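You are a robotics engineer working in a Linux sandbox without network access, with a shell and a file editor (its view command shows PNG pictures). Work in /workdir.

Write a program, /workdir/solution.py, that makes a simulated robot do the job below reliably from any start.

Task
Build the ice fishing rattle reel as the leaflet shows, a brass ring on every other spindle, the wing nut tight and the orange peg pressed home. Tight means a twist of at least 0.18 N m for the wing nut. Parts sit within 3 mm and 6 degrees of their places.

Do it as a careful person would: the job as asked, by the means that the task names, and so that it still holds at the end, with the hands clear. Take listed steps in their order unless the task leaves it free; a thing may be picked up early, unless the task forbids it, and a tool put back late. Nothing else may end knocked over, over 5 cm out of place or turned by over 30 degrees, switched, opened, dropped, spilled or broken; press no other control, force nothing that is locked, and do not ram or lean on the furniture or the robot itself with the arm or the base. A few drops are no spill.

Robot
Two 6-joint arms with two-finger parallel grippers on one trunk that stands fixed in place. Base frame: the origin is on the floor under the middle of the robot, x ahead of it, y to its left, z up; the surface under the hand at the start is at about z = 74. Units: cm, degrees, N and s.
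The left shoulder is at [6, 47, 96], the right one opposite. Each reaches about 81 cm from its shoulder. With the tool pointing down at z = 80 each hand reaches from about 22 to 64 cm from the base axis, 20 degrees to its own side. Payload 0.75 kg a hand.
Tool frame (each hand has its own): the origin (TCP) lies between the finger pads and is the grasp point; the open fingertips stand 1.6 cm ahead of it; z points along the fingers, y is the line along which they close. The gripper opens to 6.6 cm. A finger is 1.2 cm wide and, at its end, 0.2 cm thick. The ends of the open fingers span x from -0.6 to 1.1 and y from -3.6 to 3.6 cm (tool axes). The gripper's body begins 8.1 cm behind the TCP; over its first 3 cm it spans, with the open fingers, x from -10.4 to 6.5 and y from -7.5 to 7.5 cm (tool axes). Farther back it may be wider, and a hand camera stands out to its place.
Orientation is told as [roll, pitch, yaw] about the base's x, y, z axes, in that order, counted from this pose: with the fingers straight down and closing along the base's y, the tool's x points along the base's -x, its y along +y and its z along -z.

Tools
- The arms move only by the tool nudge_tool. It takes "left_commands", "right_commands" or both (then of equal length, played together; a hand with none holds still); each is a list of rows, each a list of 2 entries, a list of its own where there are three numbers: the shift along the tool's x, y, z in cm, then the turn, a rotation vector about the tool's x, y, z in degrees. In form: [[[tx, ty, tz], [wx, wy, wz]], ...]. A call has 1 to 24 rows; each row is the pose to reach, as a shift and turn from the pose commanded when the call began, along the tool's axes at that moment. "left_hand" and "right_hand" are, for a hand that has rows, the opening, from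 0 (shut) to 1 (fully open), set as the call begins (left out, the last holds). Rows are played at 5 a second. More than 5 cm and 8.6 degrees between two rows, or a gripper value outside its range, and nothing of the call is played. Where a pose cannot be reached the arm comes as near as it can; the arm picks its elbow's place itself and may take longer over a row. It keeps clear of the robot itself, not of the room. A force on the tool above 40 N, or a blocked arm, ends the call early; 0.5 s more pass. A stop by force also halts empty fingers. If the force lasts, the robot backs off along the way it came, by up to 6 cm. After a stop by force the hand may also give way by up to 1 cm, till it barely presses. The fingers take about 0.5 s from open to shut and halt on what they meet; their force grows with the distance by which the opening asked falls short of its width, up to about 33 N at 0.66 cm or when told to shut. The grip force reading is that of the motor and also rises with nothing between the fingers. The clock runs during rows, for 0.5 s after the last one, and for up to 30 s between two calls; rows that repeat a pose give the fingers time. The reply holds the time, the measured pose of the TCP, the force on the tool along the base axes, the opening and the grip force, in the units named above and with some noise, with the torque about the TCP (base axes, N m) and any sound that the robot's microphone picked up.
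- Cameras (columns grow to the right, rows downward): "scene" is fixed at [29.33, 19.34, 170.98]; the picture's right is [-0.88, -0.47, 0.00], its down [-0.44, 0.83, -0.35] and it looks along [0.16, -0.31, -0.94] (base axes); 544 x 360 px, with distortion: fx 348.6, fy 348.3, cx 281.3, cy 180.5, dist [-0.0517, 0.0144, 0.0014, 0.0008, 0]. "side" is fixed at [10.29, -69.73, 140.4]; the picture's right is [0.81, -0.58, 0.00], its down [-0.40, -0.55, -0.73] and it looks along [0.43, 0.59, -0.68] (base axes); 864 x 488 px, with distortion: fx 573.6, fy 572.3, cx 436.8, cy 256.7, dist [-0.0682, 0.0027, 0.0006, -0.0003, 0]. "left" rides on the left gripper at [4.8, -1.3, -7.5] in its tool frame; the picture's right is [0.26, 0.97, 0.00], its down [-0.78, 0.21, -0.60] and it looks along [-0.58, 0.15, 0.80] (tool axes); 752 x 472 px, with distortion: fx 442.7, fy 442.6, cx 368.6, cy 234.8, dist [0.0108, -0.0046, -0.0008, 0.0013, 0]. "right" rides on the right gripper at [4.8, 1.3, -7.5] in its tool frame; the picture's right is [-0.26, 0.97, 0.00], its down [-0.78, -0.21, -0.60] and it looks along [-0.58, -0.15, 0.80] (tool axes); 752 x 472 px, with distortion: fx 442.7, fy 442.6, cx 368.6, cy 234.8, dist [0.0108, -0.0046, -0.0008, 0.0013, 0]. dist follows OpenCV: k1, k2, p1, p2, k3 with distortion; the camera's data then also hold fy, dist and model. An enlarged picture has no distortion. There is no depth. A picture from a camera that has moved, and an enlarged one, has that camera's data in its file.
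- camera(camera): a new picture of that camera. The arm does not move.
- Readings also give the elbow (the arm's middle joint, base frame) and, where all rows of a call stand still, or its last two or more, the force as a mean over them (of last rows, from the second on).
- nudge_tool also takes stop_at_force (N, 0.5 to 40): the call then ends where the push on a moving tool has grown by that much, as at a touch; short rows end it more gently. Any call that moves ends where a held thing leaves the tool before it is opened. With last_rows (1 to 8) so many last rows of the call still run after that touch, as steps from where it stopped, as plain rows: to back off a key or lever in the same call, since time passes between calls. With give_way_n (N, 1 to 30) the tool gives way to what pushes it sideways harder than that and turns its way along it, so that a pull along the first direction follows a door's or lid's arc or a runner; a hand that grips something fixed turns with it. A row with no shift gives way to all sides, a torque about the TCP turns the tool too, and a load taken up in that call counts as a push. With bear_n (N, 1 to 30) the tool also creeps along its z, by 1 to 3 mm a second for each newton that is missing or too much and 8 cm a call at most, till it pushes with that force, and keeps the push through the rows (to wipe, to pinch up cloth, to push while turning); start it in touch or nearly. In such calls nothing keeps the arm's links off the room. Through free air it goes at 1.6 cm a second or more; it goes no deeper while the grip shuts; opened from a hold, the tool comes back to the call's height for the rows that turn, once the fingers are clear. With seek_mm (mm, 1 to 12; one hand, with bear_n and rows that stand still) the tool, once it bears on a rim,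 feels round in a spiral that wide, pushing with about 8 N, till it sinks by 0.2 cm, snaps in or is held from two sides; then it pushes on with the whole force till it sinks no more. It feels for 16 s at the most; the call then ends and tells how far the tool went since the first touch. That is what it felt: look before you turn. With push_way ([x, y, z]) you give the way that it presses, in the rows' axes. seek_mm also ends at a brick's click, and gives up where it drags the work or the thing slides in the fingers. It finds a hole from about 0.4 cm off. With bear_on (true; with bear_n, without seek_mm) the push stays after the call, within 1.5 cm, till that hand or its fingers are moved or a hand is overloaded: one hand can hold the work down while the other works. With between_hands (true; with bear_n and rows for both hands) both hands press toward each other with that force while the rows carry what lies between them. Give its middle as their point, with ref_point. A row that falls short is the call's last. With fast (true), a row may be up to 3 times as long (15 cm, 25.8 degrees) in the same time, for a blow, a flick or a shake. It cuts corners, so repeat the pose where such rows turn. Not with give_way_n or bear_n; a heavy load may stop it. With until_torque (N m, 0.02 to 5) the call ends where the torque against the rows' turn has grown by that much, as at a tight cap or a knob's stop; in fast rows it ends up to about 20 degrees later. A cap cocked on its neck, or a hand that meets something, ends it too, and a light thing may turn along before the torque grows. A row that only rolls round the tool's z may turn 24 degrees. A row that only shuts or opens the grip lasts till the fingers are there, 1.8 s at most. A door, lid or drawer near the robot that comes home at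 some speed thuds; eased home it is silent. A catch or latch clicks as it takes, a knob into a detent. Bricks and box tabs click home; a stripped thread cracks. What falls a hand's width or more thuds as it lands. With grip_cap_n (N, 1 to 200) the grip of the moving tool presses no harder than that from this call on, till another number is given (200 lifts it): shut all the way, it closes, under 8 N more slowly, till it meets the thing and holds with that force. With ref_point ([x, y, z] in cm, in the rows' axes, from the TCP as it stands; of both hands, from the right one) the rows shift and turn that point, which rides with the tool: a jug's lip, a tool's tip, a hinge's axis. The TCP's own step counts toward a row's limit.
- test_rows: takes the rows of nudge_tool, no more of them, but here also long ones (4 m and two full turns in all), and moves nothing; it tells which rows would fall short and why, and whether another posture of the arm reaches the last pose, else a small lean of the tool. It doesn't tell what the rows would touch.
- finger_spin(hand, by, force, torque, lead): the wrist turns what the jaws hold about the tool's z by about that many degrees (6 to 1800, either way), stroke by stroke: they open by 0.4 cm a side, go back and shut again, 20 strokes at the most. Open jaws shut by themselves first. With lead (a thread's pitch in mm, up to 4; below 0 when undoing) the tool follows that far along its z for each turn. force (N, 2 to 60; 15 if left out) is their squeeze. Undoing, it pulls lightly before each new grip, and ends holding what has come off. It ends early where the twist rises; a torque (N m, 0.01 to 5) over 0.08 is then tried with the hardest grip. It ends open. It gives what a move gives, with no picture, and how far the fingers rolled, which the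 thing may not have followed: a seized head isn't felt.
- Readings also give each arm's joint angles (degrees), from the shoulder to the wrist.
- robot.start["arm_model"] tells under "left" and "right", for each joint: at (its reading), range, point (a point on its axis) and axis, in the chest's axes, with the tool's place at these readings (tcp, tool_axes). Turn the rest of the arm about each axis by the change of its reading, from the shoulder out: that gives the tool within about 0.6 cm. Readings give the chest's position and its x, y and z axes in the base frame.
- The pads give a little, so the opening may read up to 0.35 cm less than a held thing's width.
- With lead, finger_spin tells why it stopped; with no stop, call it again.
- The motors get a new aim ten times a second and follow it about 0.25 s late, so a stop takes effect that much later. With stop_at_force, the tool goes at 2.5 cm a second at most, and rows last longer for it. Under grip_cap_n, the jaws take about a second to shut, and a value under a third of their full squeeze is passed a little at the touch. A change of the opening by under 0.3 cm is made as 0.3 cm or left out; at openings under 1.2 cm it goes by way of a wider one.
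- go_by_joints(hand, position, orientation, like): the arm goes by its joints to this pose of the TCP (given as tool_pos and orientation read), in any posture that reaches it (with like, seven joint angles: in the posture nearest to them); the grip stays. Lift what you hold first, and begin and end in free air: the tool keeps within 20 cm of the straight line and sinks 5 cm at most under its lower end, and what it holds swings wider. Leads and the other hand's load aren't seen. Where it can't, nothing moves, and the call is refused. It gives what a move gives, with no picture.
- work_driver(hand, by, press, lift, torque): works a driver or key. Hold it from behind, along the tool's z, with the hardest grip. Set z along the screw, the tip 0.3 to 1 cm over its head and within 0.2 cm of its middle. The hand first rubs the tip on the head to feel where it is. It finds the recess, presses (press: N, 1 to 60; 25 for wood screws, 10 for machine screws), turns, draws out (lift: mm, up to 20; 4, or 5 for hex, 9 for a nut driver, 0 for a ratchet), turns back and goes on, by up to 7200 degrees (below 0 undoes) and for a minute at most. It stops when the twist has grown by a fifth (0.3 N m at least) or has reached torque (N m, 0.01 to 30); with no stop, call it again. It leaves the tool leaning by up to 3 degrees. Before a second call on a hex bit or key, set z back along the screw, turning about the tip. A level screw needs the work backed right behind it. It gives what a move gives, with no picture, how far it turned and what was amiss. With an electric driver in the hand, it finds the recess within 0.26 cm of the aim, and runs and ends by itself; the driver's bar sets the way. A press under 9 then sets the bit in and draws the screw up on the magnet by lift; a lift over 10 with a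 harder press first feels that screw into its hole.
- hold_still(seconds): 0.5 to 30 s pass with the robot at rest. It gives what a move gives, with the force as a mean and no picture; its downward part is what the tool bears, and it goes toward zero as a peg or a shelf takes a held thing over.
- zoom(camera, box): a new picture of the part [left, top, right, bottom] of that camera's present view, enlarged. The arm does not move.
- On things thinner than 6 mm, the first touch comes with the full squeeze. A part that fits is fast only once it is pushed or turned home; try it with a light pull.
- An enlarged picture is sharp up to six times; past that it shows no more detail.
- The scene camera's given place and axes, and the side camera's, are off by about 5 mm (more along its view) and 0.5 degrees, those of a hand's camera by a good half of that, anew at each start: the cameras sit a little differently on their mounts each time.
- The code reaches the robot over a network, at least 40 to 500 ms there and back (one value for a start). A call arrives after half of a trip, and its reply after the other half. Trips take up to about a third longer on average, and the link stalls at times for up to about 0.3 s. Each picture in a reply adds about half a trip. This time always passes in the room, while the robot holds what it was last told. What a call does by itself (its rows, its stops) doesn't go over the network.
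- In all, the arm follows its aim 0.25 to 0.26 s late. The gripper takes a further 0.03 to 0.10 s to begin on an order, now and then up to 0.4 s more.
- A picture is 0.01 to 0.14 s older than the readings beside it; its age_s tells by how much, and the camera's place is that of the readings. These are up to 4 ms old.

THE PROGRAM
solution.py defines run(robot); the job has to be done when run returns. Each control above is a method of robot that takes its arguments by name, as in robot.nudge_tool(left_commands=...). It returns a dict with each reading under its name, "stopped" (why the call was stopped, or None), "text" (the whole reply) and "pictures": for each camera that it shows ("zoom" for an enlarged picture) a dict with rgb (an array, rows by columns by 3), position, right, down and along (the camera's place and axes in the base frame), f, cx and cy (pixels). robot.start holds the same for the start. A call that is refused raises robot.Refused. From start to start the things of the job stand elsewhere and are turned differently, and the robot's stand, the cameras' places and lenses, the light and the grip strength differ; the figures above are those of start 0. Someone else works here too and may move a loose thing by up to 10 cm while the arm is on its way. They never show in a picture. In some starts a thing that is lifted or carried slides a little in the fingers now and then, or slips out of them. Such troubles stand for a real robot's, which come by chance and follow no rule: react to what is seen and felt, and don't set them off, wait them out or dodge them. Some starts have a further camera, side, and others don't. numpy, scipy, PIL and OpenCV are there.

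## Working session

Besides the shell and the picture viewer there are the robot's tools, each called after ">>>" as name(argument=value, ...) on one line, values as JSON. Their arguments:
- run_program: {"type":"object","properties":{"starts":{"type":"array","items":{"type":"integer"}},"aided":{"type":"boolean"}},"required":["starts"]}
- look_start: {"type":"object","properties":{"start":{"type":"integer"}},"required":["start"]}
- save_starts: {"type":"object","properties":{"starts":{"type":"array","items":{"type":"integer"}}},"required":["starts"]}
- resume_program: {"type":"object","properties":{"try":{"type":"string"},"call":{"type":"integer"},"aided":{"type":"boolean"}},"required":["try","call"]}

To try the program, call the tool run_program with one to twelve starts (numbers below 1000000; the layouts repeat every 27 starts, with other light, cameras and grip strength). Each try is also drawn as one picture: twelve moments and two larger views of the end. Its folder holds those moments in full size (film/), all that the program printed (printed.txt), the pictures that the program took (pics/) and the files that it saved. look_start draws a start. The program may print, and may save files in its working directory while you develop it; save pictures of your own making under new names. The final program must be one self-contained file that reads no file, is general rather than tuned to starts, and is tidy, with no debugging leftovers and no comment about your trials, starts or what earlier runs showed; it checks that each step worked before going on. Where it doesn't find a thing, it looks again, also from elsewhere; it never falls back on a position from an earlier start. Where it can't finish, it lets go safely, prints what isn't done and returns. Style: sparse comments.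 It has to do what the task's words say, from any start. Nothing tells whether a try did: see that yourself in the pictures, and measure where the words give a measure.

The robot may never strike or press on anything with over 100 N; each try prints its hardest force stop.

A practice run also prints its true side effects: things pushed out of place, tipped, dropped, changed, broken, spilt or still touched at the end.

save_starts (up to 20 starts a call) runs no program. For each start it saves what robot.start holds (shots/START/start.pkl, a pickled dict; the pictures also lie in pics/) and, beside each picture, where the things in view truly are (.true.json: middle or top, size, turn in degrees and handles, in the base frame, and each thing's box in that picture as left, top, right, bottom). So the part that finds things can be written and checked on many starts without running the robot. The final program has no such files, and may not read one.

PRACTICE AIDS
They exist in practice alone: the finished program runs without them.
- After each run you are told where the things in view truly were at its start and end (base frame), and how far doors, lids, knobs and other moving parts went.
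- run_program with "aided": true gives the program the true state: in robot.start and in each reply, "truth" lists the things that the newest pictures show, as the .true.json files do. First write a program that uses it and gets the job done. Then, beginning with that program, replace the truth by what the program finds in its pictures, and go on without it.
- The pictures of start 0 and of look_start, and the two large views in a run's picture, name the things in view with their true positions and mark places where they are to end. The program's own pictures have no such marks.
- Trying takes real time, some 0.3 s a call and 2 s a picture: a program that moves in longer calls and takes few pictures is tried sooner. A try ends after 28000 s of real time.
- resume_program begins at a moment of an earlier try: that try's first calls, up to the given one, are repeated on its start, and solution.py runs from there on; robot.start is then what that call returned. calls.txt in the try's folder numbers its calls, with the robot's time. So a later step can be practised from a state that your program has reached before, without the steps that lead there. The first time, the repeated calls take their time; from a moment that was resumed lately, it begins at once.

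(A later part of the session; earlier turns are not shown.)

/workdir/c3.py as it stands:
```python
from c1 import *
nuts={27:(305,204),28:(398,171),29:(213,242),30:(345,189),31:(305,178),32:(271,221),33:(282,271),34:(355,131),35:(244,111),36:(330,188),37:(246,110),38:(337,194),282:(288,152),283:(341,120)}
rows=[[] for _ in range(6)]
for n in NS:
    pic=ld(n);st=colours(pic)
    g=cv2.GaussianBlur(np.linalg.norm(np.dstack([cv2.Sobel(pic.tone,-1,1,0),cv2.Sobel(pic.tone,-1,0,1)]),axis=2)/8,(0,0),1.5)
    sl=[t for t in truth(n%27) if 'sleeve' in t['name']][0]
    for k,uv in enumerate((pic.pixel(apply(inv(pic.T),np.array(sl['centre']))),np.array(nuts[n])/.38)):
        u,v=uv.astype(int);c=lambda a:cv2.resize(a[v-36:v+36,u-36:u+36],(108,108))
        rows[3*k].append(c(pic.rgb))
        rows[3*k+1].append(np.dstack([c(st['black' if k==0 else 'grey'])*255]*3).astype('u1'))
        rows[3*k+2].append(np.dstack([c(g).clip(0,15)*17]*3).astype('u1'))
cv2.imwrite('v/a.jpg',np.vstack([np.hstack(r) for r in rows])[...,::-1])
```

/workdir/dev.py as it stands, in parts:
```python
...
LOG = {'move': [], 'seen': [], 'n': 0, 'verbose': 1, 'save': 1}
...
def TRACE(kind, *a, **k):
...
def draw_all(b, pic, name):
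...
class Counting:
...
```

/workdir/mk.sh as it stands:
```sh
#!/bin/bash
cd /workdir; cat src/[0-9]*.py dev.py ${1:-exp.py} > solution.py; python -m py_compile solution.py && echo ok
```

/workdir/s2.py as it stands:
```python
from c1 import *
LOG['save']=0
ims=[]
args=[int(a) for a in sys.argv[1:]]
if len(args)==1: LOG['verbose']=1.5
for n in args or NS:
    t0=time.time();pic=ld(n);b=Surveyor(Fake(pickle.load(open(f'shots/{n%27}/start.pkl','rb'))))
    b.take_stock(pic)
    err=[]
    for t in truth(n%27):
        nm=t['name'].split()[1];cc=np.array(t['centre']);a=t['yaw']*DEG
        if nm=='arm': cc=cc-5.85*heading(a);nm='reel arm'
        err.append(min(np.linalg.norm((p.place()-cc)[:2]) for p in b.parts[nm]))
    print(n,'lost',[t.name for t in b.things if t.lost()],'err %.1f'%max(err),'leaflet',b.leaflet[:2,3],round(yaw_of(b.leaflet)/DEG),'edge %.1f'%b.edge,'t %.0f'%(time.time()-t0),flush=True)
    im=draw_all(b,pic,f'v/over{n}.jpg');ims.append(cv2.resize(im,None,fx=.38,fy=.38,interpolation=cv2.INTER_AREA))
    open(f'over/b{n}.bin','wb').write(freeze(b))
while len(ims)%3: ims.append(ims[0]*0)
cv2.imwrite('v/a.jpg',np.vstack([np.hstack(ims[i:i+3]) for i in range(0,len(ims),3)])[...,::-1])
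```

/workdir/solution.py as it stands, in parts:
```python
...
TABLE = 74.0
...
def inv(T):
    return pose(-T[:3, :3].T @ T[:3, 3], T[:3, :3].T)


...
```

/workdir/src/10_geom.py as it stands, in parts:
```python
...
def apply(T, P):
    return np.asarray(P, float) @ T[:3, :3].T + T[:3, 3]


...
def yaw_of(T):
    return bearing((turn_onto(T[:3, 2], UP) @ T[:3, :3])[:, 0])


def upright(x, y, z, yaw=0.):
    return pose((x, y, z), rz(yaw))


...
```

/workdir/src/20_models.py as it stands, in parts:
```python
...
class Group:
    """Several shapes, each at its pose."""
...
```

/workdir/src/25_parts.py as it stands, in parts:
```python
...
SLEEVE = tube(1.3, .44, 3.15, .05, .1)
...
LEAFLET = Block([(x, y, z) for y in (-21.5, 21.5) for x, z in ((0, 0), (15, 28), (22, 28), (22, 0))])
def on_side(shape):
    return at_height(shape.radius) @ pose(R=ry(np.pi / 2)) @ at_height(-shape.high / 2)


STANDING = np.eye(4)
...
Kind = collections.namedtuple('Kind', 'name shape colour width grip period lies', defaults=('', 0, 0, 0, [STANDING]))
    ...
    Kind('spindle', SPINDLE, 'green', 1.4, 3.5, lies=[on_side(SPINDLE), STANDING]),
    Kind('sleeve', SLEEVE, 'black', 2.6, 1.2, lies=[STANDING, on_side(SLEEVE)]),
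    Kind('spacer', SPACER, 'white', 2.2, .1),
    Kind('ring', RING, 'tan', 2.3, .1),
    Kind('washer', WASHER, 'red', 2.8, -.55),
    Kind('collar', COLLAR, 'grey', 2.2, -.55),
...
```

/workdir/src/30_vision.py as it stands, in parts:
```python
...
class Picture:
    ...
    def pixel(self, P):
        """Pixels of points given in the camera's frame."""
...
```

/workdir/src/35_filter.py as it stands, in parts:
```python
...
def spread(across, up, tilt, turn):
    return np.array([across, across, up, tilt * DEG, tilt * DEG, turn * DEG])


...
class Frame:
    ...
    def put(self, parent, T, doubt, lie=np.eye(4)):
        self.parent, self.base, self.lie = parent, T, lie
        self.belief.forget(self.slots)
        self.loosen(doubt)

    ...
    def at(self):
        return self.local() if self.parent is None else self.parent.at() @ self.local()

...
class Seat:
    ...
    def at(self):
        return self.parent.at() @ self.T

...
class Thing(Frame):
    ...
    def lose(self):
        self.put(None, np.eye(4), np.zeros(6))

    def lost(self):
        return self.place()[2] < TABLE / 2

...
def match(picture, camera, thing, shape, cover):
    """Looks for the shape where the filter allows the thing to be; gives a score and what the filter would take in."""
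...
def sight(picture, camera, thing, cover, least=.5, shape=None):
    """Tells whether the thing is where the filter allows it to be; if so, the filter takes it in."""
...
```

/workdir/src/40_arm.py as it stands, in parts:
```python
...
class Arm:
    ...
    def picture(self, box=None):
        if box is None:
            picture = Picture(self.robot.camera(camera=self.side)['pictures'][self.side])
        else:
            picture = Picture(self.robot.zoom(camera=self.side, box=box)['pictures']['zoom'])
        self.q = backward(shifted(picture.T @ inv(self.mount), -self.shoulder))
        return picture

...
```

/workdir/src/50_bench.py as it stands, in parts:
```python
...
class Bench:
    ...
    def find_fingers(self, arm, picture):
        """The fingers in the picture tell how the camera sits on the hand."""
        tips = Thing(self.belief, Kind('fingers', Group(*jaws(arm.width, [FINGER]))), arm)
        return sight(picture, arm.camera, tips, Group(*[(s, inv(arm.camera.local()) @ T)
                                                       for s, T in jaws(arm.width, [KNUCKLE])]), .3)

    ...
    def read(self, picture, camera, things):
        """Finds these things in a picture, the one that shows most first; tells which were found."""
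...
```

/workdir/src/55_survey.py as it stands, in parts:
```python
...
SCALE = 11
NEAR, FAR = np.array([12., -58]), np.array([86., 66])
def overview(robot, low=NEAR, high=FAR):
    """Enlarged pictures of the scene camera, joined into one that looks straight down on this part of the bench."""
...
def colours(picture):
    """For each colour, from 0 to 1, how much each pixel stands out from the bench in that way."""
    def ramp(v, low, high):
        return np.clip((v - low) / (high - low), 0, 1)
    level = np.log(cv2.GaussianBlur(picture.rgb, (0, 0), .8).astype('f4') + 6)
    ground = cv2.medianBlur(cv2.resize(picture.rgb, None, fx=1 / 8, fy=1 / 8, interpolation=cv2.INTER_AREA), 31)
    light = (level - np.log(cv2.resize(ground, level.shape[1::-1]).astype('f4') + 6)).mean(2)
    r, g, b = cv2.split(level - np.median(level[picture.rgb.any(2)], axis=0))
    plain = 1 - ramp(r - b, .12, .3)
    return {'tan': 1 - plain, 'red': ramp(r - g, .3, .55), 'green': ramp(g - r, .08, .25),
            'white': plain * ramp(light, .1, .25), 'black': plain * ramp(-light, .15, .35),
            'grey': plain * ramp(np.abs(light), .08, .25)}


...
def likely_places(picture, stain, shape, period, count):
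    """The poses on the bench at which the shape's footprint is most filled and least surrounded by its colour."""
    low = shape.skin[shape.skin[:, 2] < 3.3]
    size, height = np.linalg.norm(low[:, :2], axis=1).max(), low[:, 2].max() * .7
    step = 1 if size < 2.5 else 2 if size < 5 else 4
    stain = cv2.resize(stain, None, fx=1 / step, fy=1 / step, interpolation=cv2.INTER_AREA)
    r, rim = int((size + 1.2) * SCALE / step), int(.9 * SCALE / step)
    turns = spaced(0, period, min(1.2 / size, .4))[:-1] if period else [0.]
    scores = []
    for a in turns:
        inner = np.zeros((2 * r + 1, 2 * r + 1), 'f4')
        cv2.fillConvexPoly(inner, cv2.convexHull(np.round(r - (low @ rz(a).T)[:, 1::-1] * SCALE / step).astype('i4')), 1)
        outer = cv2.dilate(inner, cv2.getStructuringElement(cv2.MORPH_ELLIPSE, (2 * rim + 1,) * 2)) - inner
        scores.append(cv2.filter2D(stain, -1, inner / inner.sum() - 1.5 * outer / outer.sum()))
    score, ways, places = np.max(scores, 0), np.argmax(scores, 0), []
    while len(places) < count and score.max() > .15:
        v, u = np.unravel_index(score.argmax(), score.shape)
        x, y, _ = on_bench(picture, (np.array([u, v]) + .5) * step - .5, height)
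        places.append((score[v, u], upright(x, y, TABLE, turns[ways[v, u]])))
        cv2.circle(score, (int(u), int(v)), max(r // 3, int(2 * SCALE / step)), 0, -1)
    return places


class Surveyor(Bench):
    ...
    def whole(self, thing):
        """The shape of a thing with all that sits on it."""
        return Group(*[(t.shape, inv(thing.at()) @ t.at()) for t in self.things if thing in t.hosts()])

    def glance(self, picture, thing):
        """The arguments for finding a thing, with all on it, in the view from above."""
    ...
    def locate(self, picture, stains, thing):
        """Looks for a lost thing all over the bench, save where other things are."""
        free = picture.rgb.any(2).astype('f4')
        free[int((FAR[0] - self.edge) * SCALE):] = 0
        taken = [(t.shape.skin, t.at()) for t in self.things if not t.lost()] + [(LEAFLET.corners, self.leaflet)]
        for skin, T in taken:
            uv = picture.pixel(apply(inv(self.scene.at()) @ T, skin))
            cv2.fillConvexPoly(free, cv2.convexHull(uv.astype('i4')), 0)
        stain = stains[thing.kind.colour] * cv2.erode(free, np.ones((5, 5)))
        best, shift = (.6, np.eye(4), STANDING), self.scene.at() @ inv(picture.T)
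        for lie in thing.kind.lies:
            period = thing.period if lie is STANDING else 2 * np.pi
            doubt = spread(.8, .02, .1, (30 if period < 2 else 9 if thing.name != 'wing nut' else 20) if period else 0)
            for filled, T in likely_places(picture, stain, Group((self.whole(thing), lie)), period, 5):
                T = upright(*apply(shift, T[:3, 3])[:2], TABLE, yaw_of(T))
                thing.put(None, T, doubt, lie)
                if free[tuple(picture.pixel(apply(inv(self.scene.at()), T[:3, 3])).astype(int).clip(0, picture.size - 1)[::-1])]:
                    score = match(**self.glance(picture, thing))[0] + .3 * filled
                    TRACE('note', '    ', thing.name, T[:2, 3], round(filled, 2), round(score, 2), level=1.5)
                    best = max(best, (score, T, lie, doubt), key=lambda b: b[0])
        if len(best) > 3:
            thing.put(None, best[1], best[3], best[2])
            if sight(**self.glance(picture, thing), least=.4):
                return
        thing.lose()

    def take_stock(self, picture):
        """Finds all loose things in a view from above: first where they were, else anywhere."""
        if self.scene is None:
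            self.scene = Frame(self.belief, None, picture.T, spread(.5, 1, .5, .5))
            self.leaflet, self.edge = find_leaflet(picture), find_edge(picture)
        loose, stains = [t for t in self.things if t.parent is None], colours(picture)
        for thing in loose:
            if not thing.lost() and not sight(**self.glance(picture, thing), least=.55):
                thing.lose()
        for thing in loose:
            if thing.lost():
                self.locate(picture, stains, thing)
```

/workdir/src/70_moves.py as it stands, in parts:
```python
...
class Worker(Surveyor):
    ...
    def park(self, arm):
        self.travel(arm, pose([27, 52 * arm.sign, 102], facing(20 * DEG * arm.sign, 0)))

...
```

View /workdir/v/over30.jpg

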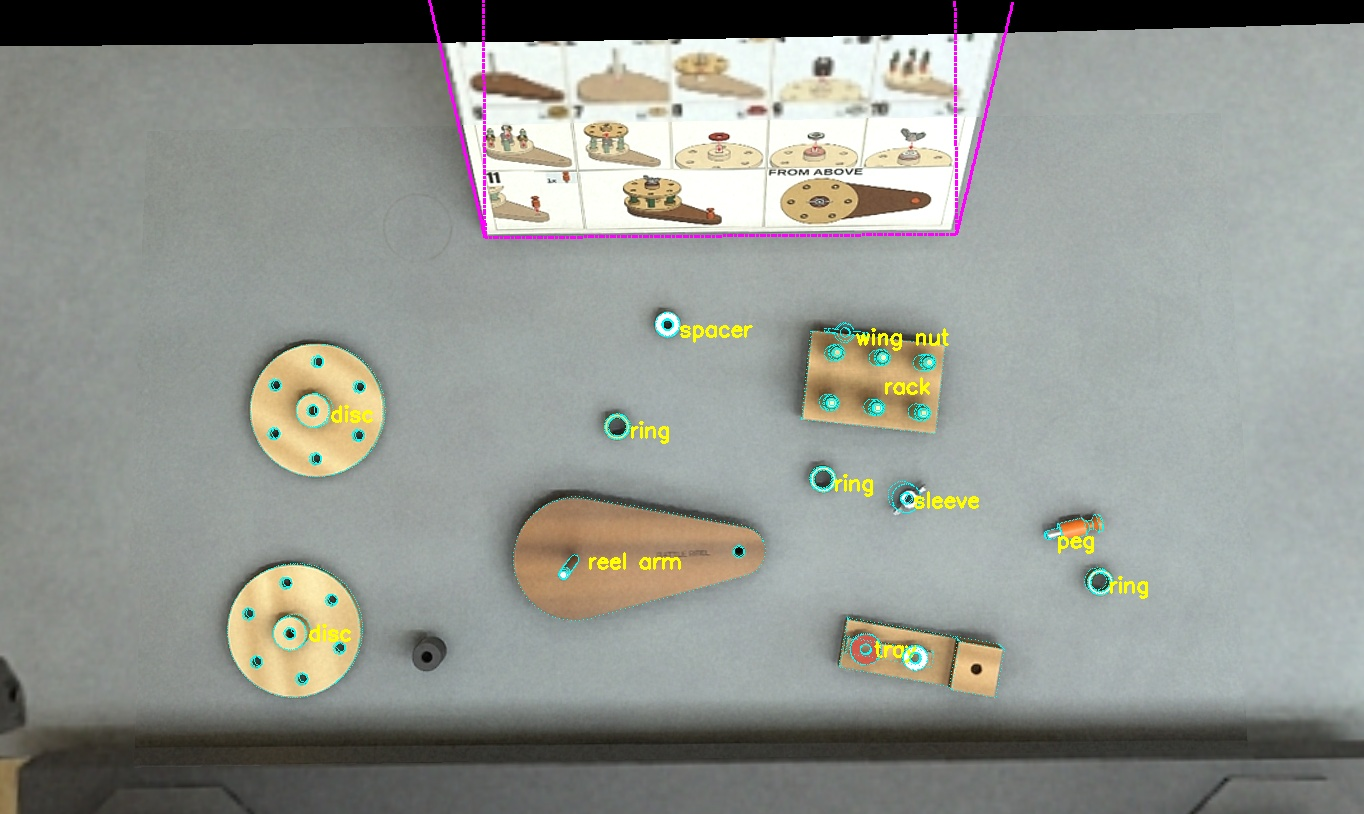

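```bash
cd /workdir && python c3.py
```

```text
(no output)
```

View /workdir/v/a.jpg

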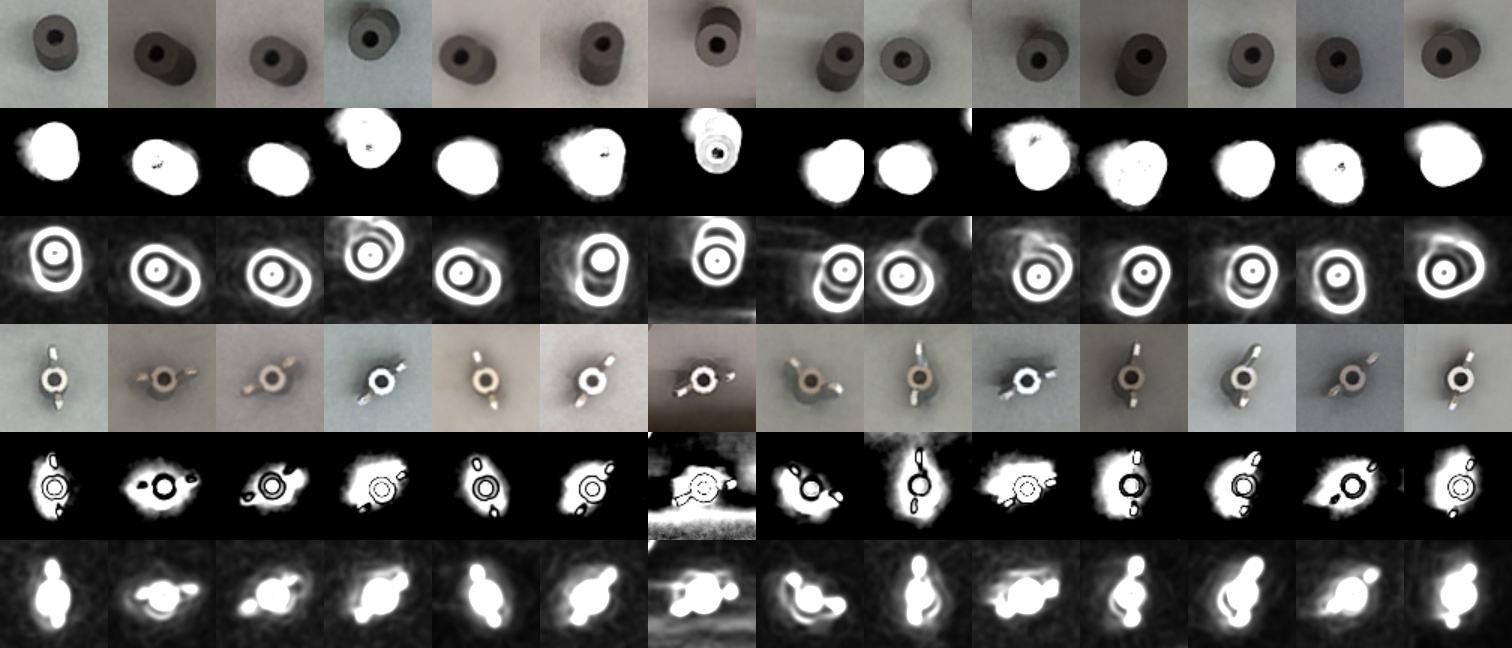

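```bash
cd /workdir && python - <<'E'
s=open('src/55_survey.py').read()
s=s.replace("""    return {'tan': 1 - plain, 'red': ramp(r - g, .3, .55), 'green': ramp(g - r, .08, .25),
            'white': plain * ramp(light, .1, .25), 'black': plain * ramp(-light, .15, .35),
            'grey': plain * ramp(np.abs(light), .08, .25)}
""","""    slope = np.linalg.norm(np.dstack([cv2.Sobel(picture.tone, -1, k, 1 - k) for k in (0, 1)]), axis=2) / 8
    return {'tan': 1 - plain, 'red': ramp(r - g, .3, .55), 'green': ramp(g - r, .08, .25),
            'white': plain * ramp(light, .1, .25), 'black': plain * ramp(-light, .22, .5),
            'glinting': ramp(cv2.GaussianBlur(slope, (0, 0), 1.5), 5, 14)}


def silhouette(picture, points):
    mask = np.zeros(picture.size[::-1], 'u1')
    return cv2.fillConvexPoly(mask, cv2.convexHull(picture.pixel(points).round().astype('i4')), 1)
""")
s=s.replace("inner / inner.sum() - 1.5 * outer / outer.sum()","inner / inner.sum() - outer / outer.sum()")
s=s.replace("places.append((score[v, u], upright(x, y, TABLE, turns[ways[v, u]])))","places.append(upright(x, y, TABLE, turns[ways[v, u]]))")
i=s.index("        free = picture.rgb.any(2)");j=s.index("    def take_stock")
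s=s[:i]+'''        back = inv(self.scene.at())
        taken = silhouette(picture, apply(back @ self.leaflet, LEAFLET.corners)) | ~picture.rgb.any(2)
        taken[int((FAR[0] - self.edge) * SCALE):] = 1
        for other in self.things:
            if not other.lost():
                taken |= silhouette(picture, apply(back @ other.at(), other.shape.skin))
        stain = stains[thing.kind.colour] * (1 - cv2.dilate(taken, np.ones((9, 9))))
        shape, best = self.whole(thing), (.75, None)
        for lie in thing.kind.lies:
            period = thing.period if lie is STANDING else 2 * np.pi
            doubt = spread(.6, .02, .1, 60 / np.ptp(shape.skin, axis=0).max() ** .7 if period else 0)
            for T in likely_places(picture, stain, Group((shape, lie)), period, 5):
                T = upright(*apply(self.scene.at() @ inv(picture.T), T[:3, 3])[:2], TABLE, yaw_of(T))
                thing.put(None, T, doubt + spread(0, 0, 0, 20 * (thing.name == 'disc')), lie)
                score, found = match(**self.glance(picture, thing))
                if found:
                    fill = cv2.mean(stain, silhouette(picture, apply(found[1], shape.skin)))[0]
                    TRACE('note', '    ', thing.name, T[:2, 3], round(fill, 2), round(score, 2), level=1.5)
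                    if fill > .3 and score + .4 * fill > best[0]:
                        T = self.scene.at() @ found[1] @ inv(lie)
                        best = score + .4 * fill, (None, upright(*T[:2, 3], TABLE, yaw_of(T)), doubt, lie)
        if best[1]:
            thing.put(*best[1])
        if not (best[1] and sight(**self.glance(picture, thing), least=.4)):
            thing.lose()

'''+s[j:]
open('src/55_survey.py','w').write(s)
s=open('src/25_parts.py').read()
s=s.replace("'grey'","'glinting'")
sl="    Kind('sleeve', SLEEVE, 'black', 2.6, 1.2, lies=[STANDING, on_side(SLEEVE)]),\n"
s=s.replace(sl,'').replace("    Kind('washer'",sl+"    Kind('washer'")
open('src/25_parts.py','w').write(s)
E
sed -i "s/if len(args)==1: LOG\['verbose'\]=1.5/LOG['verbose']=1.5 if len(args)==1 else 1/" s2.py; python s2.py 30 | tail -22;python s2.py
```

```text
     ring [ 33.31 -33.65] 0.6 0.95
  [-] seen ring share 0.97 odd 0.0 [-0.   -0.   -0.02] [-0.01  0.01 -0.  ]
     ring [ 33.31 -33.65] 0.6 0.95
  [-] seen ring share 0.95 odd 0.0 [-0.   -0.01 -0.03] [ 0.01 -0.    0.  ]
     sleeve [26.71 26.75] 0.94 0.86
     sleeve [24.48 64.98] 0.36 0.48
     sleeve [ 41.1  -15.95] 0.41 0.7
     sleeve [28.5  27.65] 0.94 0.81
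     sleeve [52.03 -6.2 ] 0.0 0.42
     sleeve [27.26 26.92] 0.85 0.62
     sleeve [24.22 64.98] 0.17 0.5
     sleeve [ 41.07 -16.18] 0.33 0.54
     sleeve [51.94 -6.4 ] 0.0 0.63
     sleeve [56.33 -9.9 ] 0.0 0.76
  [-] seen sleeve share 0.86 odd 0.0 [-0.    0.   -0.03] [ 0.   -0.01  0.  ]
     wing nut [ 40.68 -16.51] 0.99 0.87
     wing nut [23.77 63.92] 0.57 0.4
     wing nut [56.53 -9.31] 0.24 0.58
     wing nut [25.67 64.91] 0.56 0.3
     wing nut [40.96 16.09] 0.31 0.58
  [-] seen wing nut share 0.87 odd 0.0 [-0.  0. -0.] [-0.01  0.   -0.04]
30 lost [] err 1.5 leaflet [65.    0.68] 0 edge 21.8 t 11
27 lost [] err 0.8 leaflet [ 71.77 -12.68] -2 edge 27.0 t 11
28 lost [] err 0.5 leaflet [63.41 -0.41] 6 edge 19.6 t 11
29 lost [] err 1.1 leaflet [70.82  3.41] 2 edge 20.8 t 13
30 lost [] err 1.5 leaflet [65.    0.68] 0 edge 21.8 t 12
31 lost [] err 1.3 leaflet [69.5  10.14] 6 edge 21.0 t 10
32 lost [] err 0.5 leaflet [74.   13.59] -7 edge 26.5 t 13
33 lost ['wing nut'] err 1.6 leaflet [63.   -3.59] -5 edge 21.5 t 14
34 lost [] err 2.0 leaflet [63.09 -3.05] -2 edge 20.0 t 14
35 lost [] err 0.9 leaflet [64.09 12.86] 1 edge 21.0 t 14
36 lost [] err 1.1 leaflet [64.41  2.36] 6 edge 21.2 t 14
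37 lost [] err 1.4 leaflet [67.36 18.82] -8 edge 20.1 t 14
  [-] seen disc share 0.53 odd 0.0 [ 0.02 -0.01 -0.02] [-0.01  0.   -0.02]
38 lost [] err 0.5 leaflet [69.   31.05] 6 edge 21.1 t 14
282 lost [] err 1.0 leaflet [ 60.64 -12.36] -7 edge 19.0 t 13
283 lost [] err 0.6 leaflet [68.82 -4.64] 1 edge 21.5 t 12
```

View /workdir/v/a.jpg

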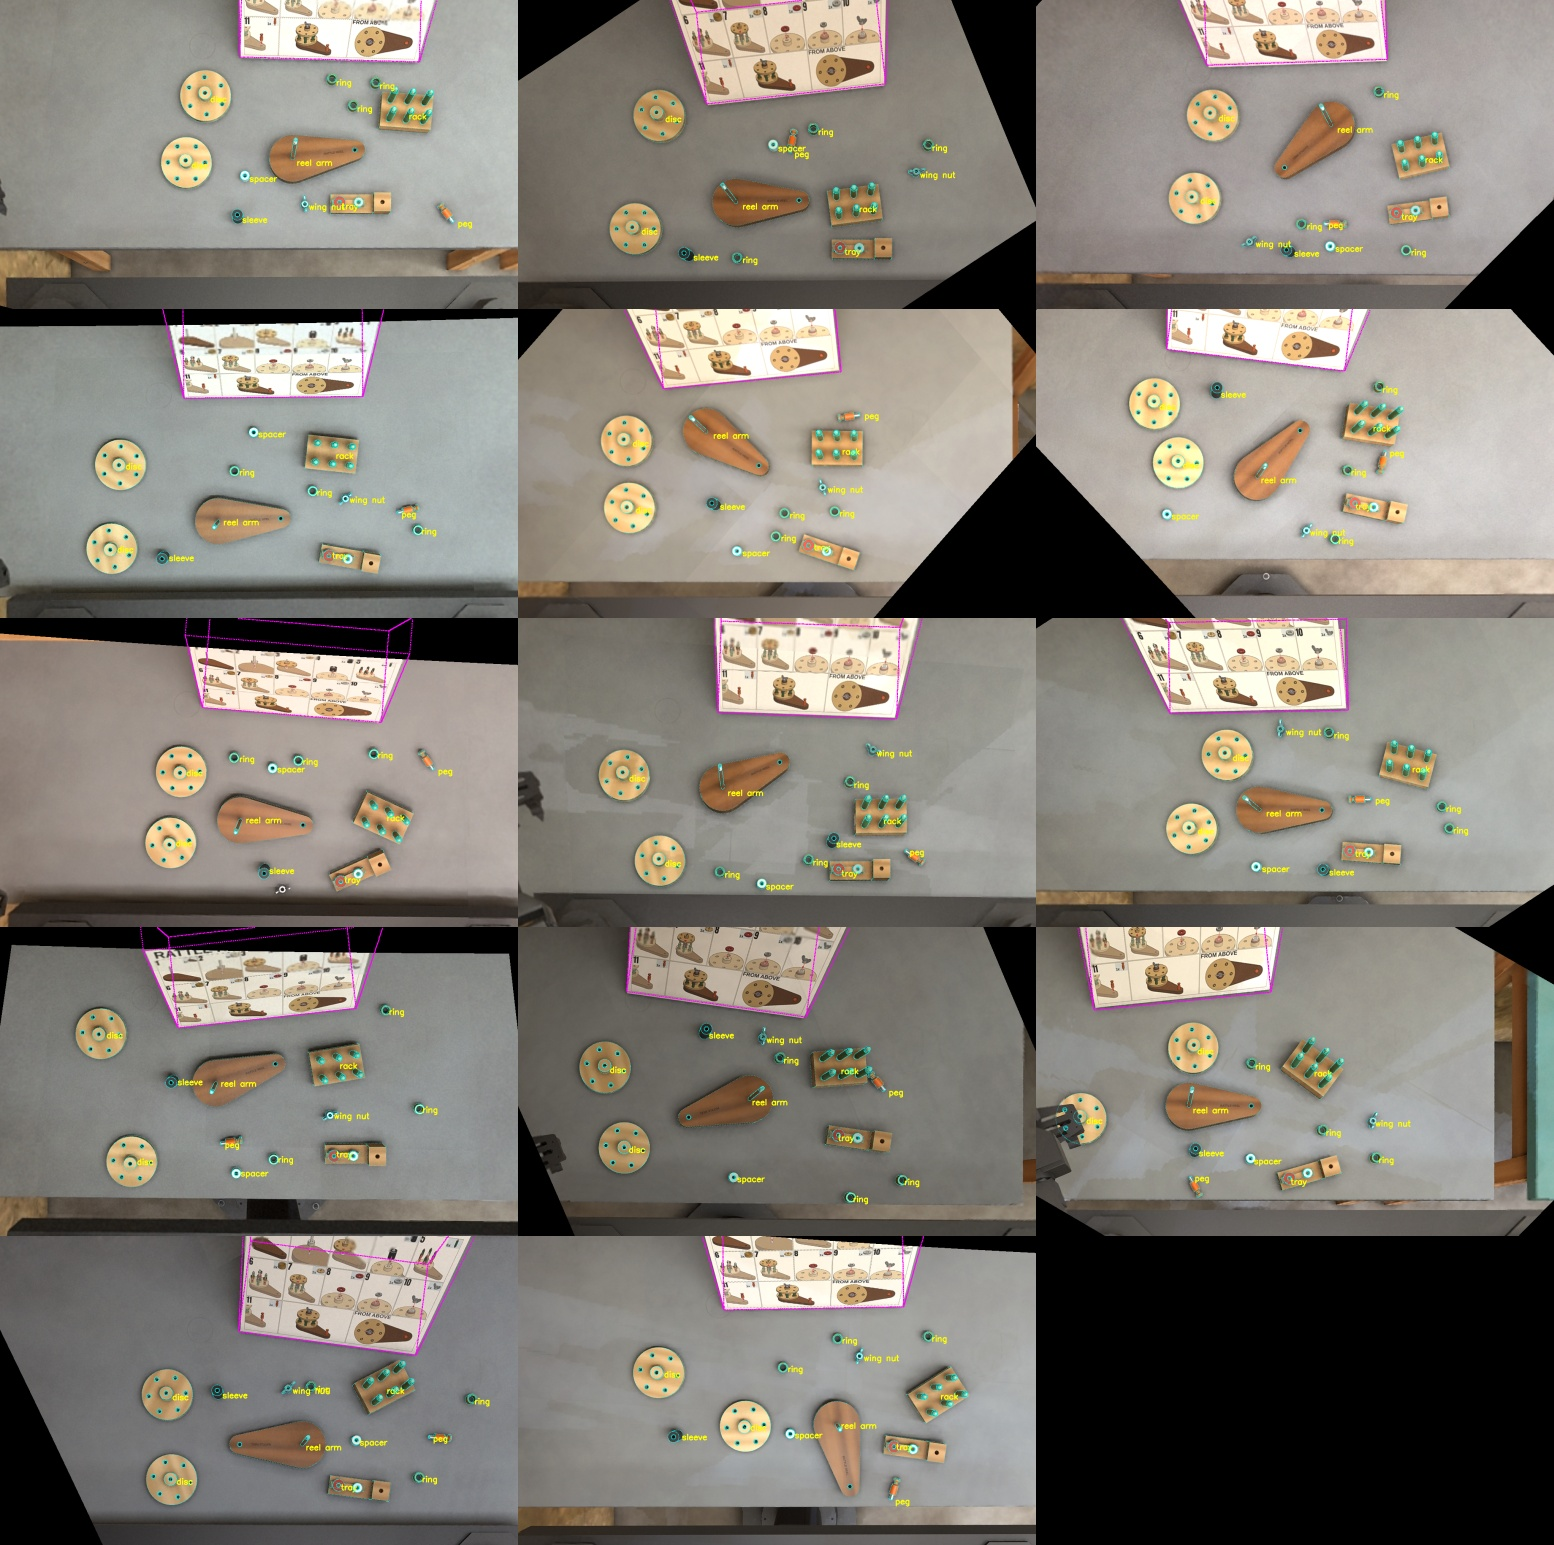

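```bash
cd /workdir && sed -i 's/taken\[int((FAR\[0\] - self.edge) \* SCALE):\] = 1/taken[int((FAR[0] - self.edge + 3) * SCALE):] = 1/' src/55_survey.py && python s2.py 33 28 | tail -2 && cat > exp.py <<'E'
def run(robot):
    robot=Counting(robot);b=Worker(robot);LOG['save']=0
    for a in b.arms:
        b.find_fingers(a,a.first);b.park(a)
    pic=overview(robot);b.take_stock(pic)
    pickle.dump(dict(rgb=pic.rgb,T=pic.T,f=pic.f,centre=pic.centre),open('survey.pkl','wb'))
    draw_all(b,pic,'over.jpg')
    print([t.name for t in b.things if t.lost()])
E
./mk.sh
```

```text
33 lost [] err 1.6 leaflet [63.   -3.59] -5 edge 21.5 t 11
28 lost [] err 0.5 leaflet [63.41 -0.41] 6 edge 19.6 t 10
ok
```

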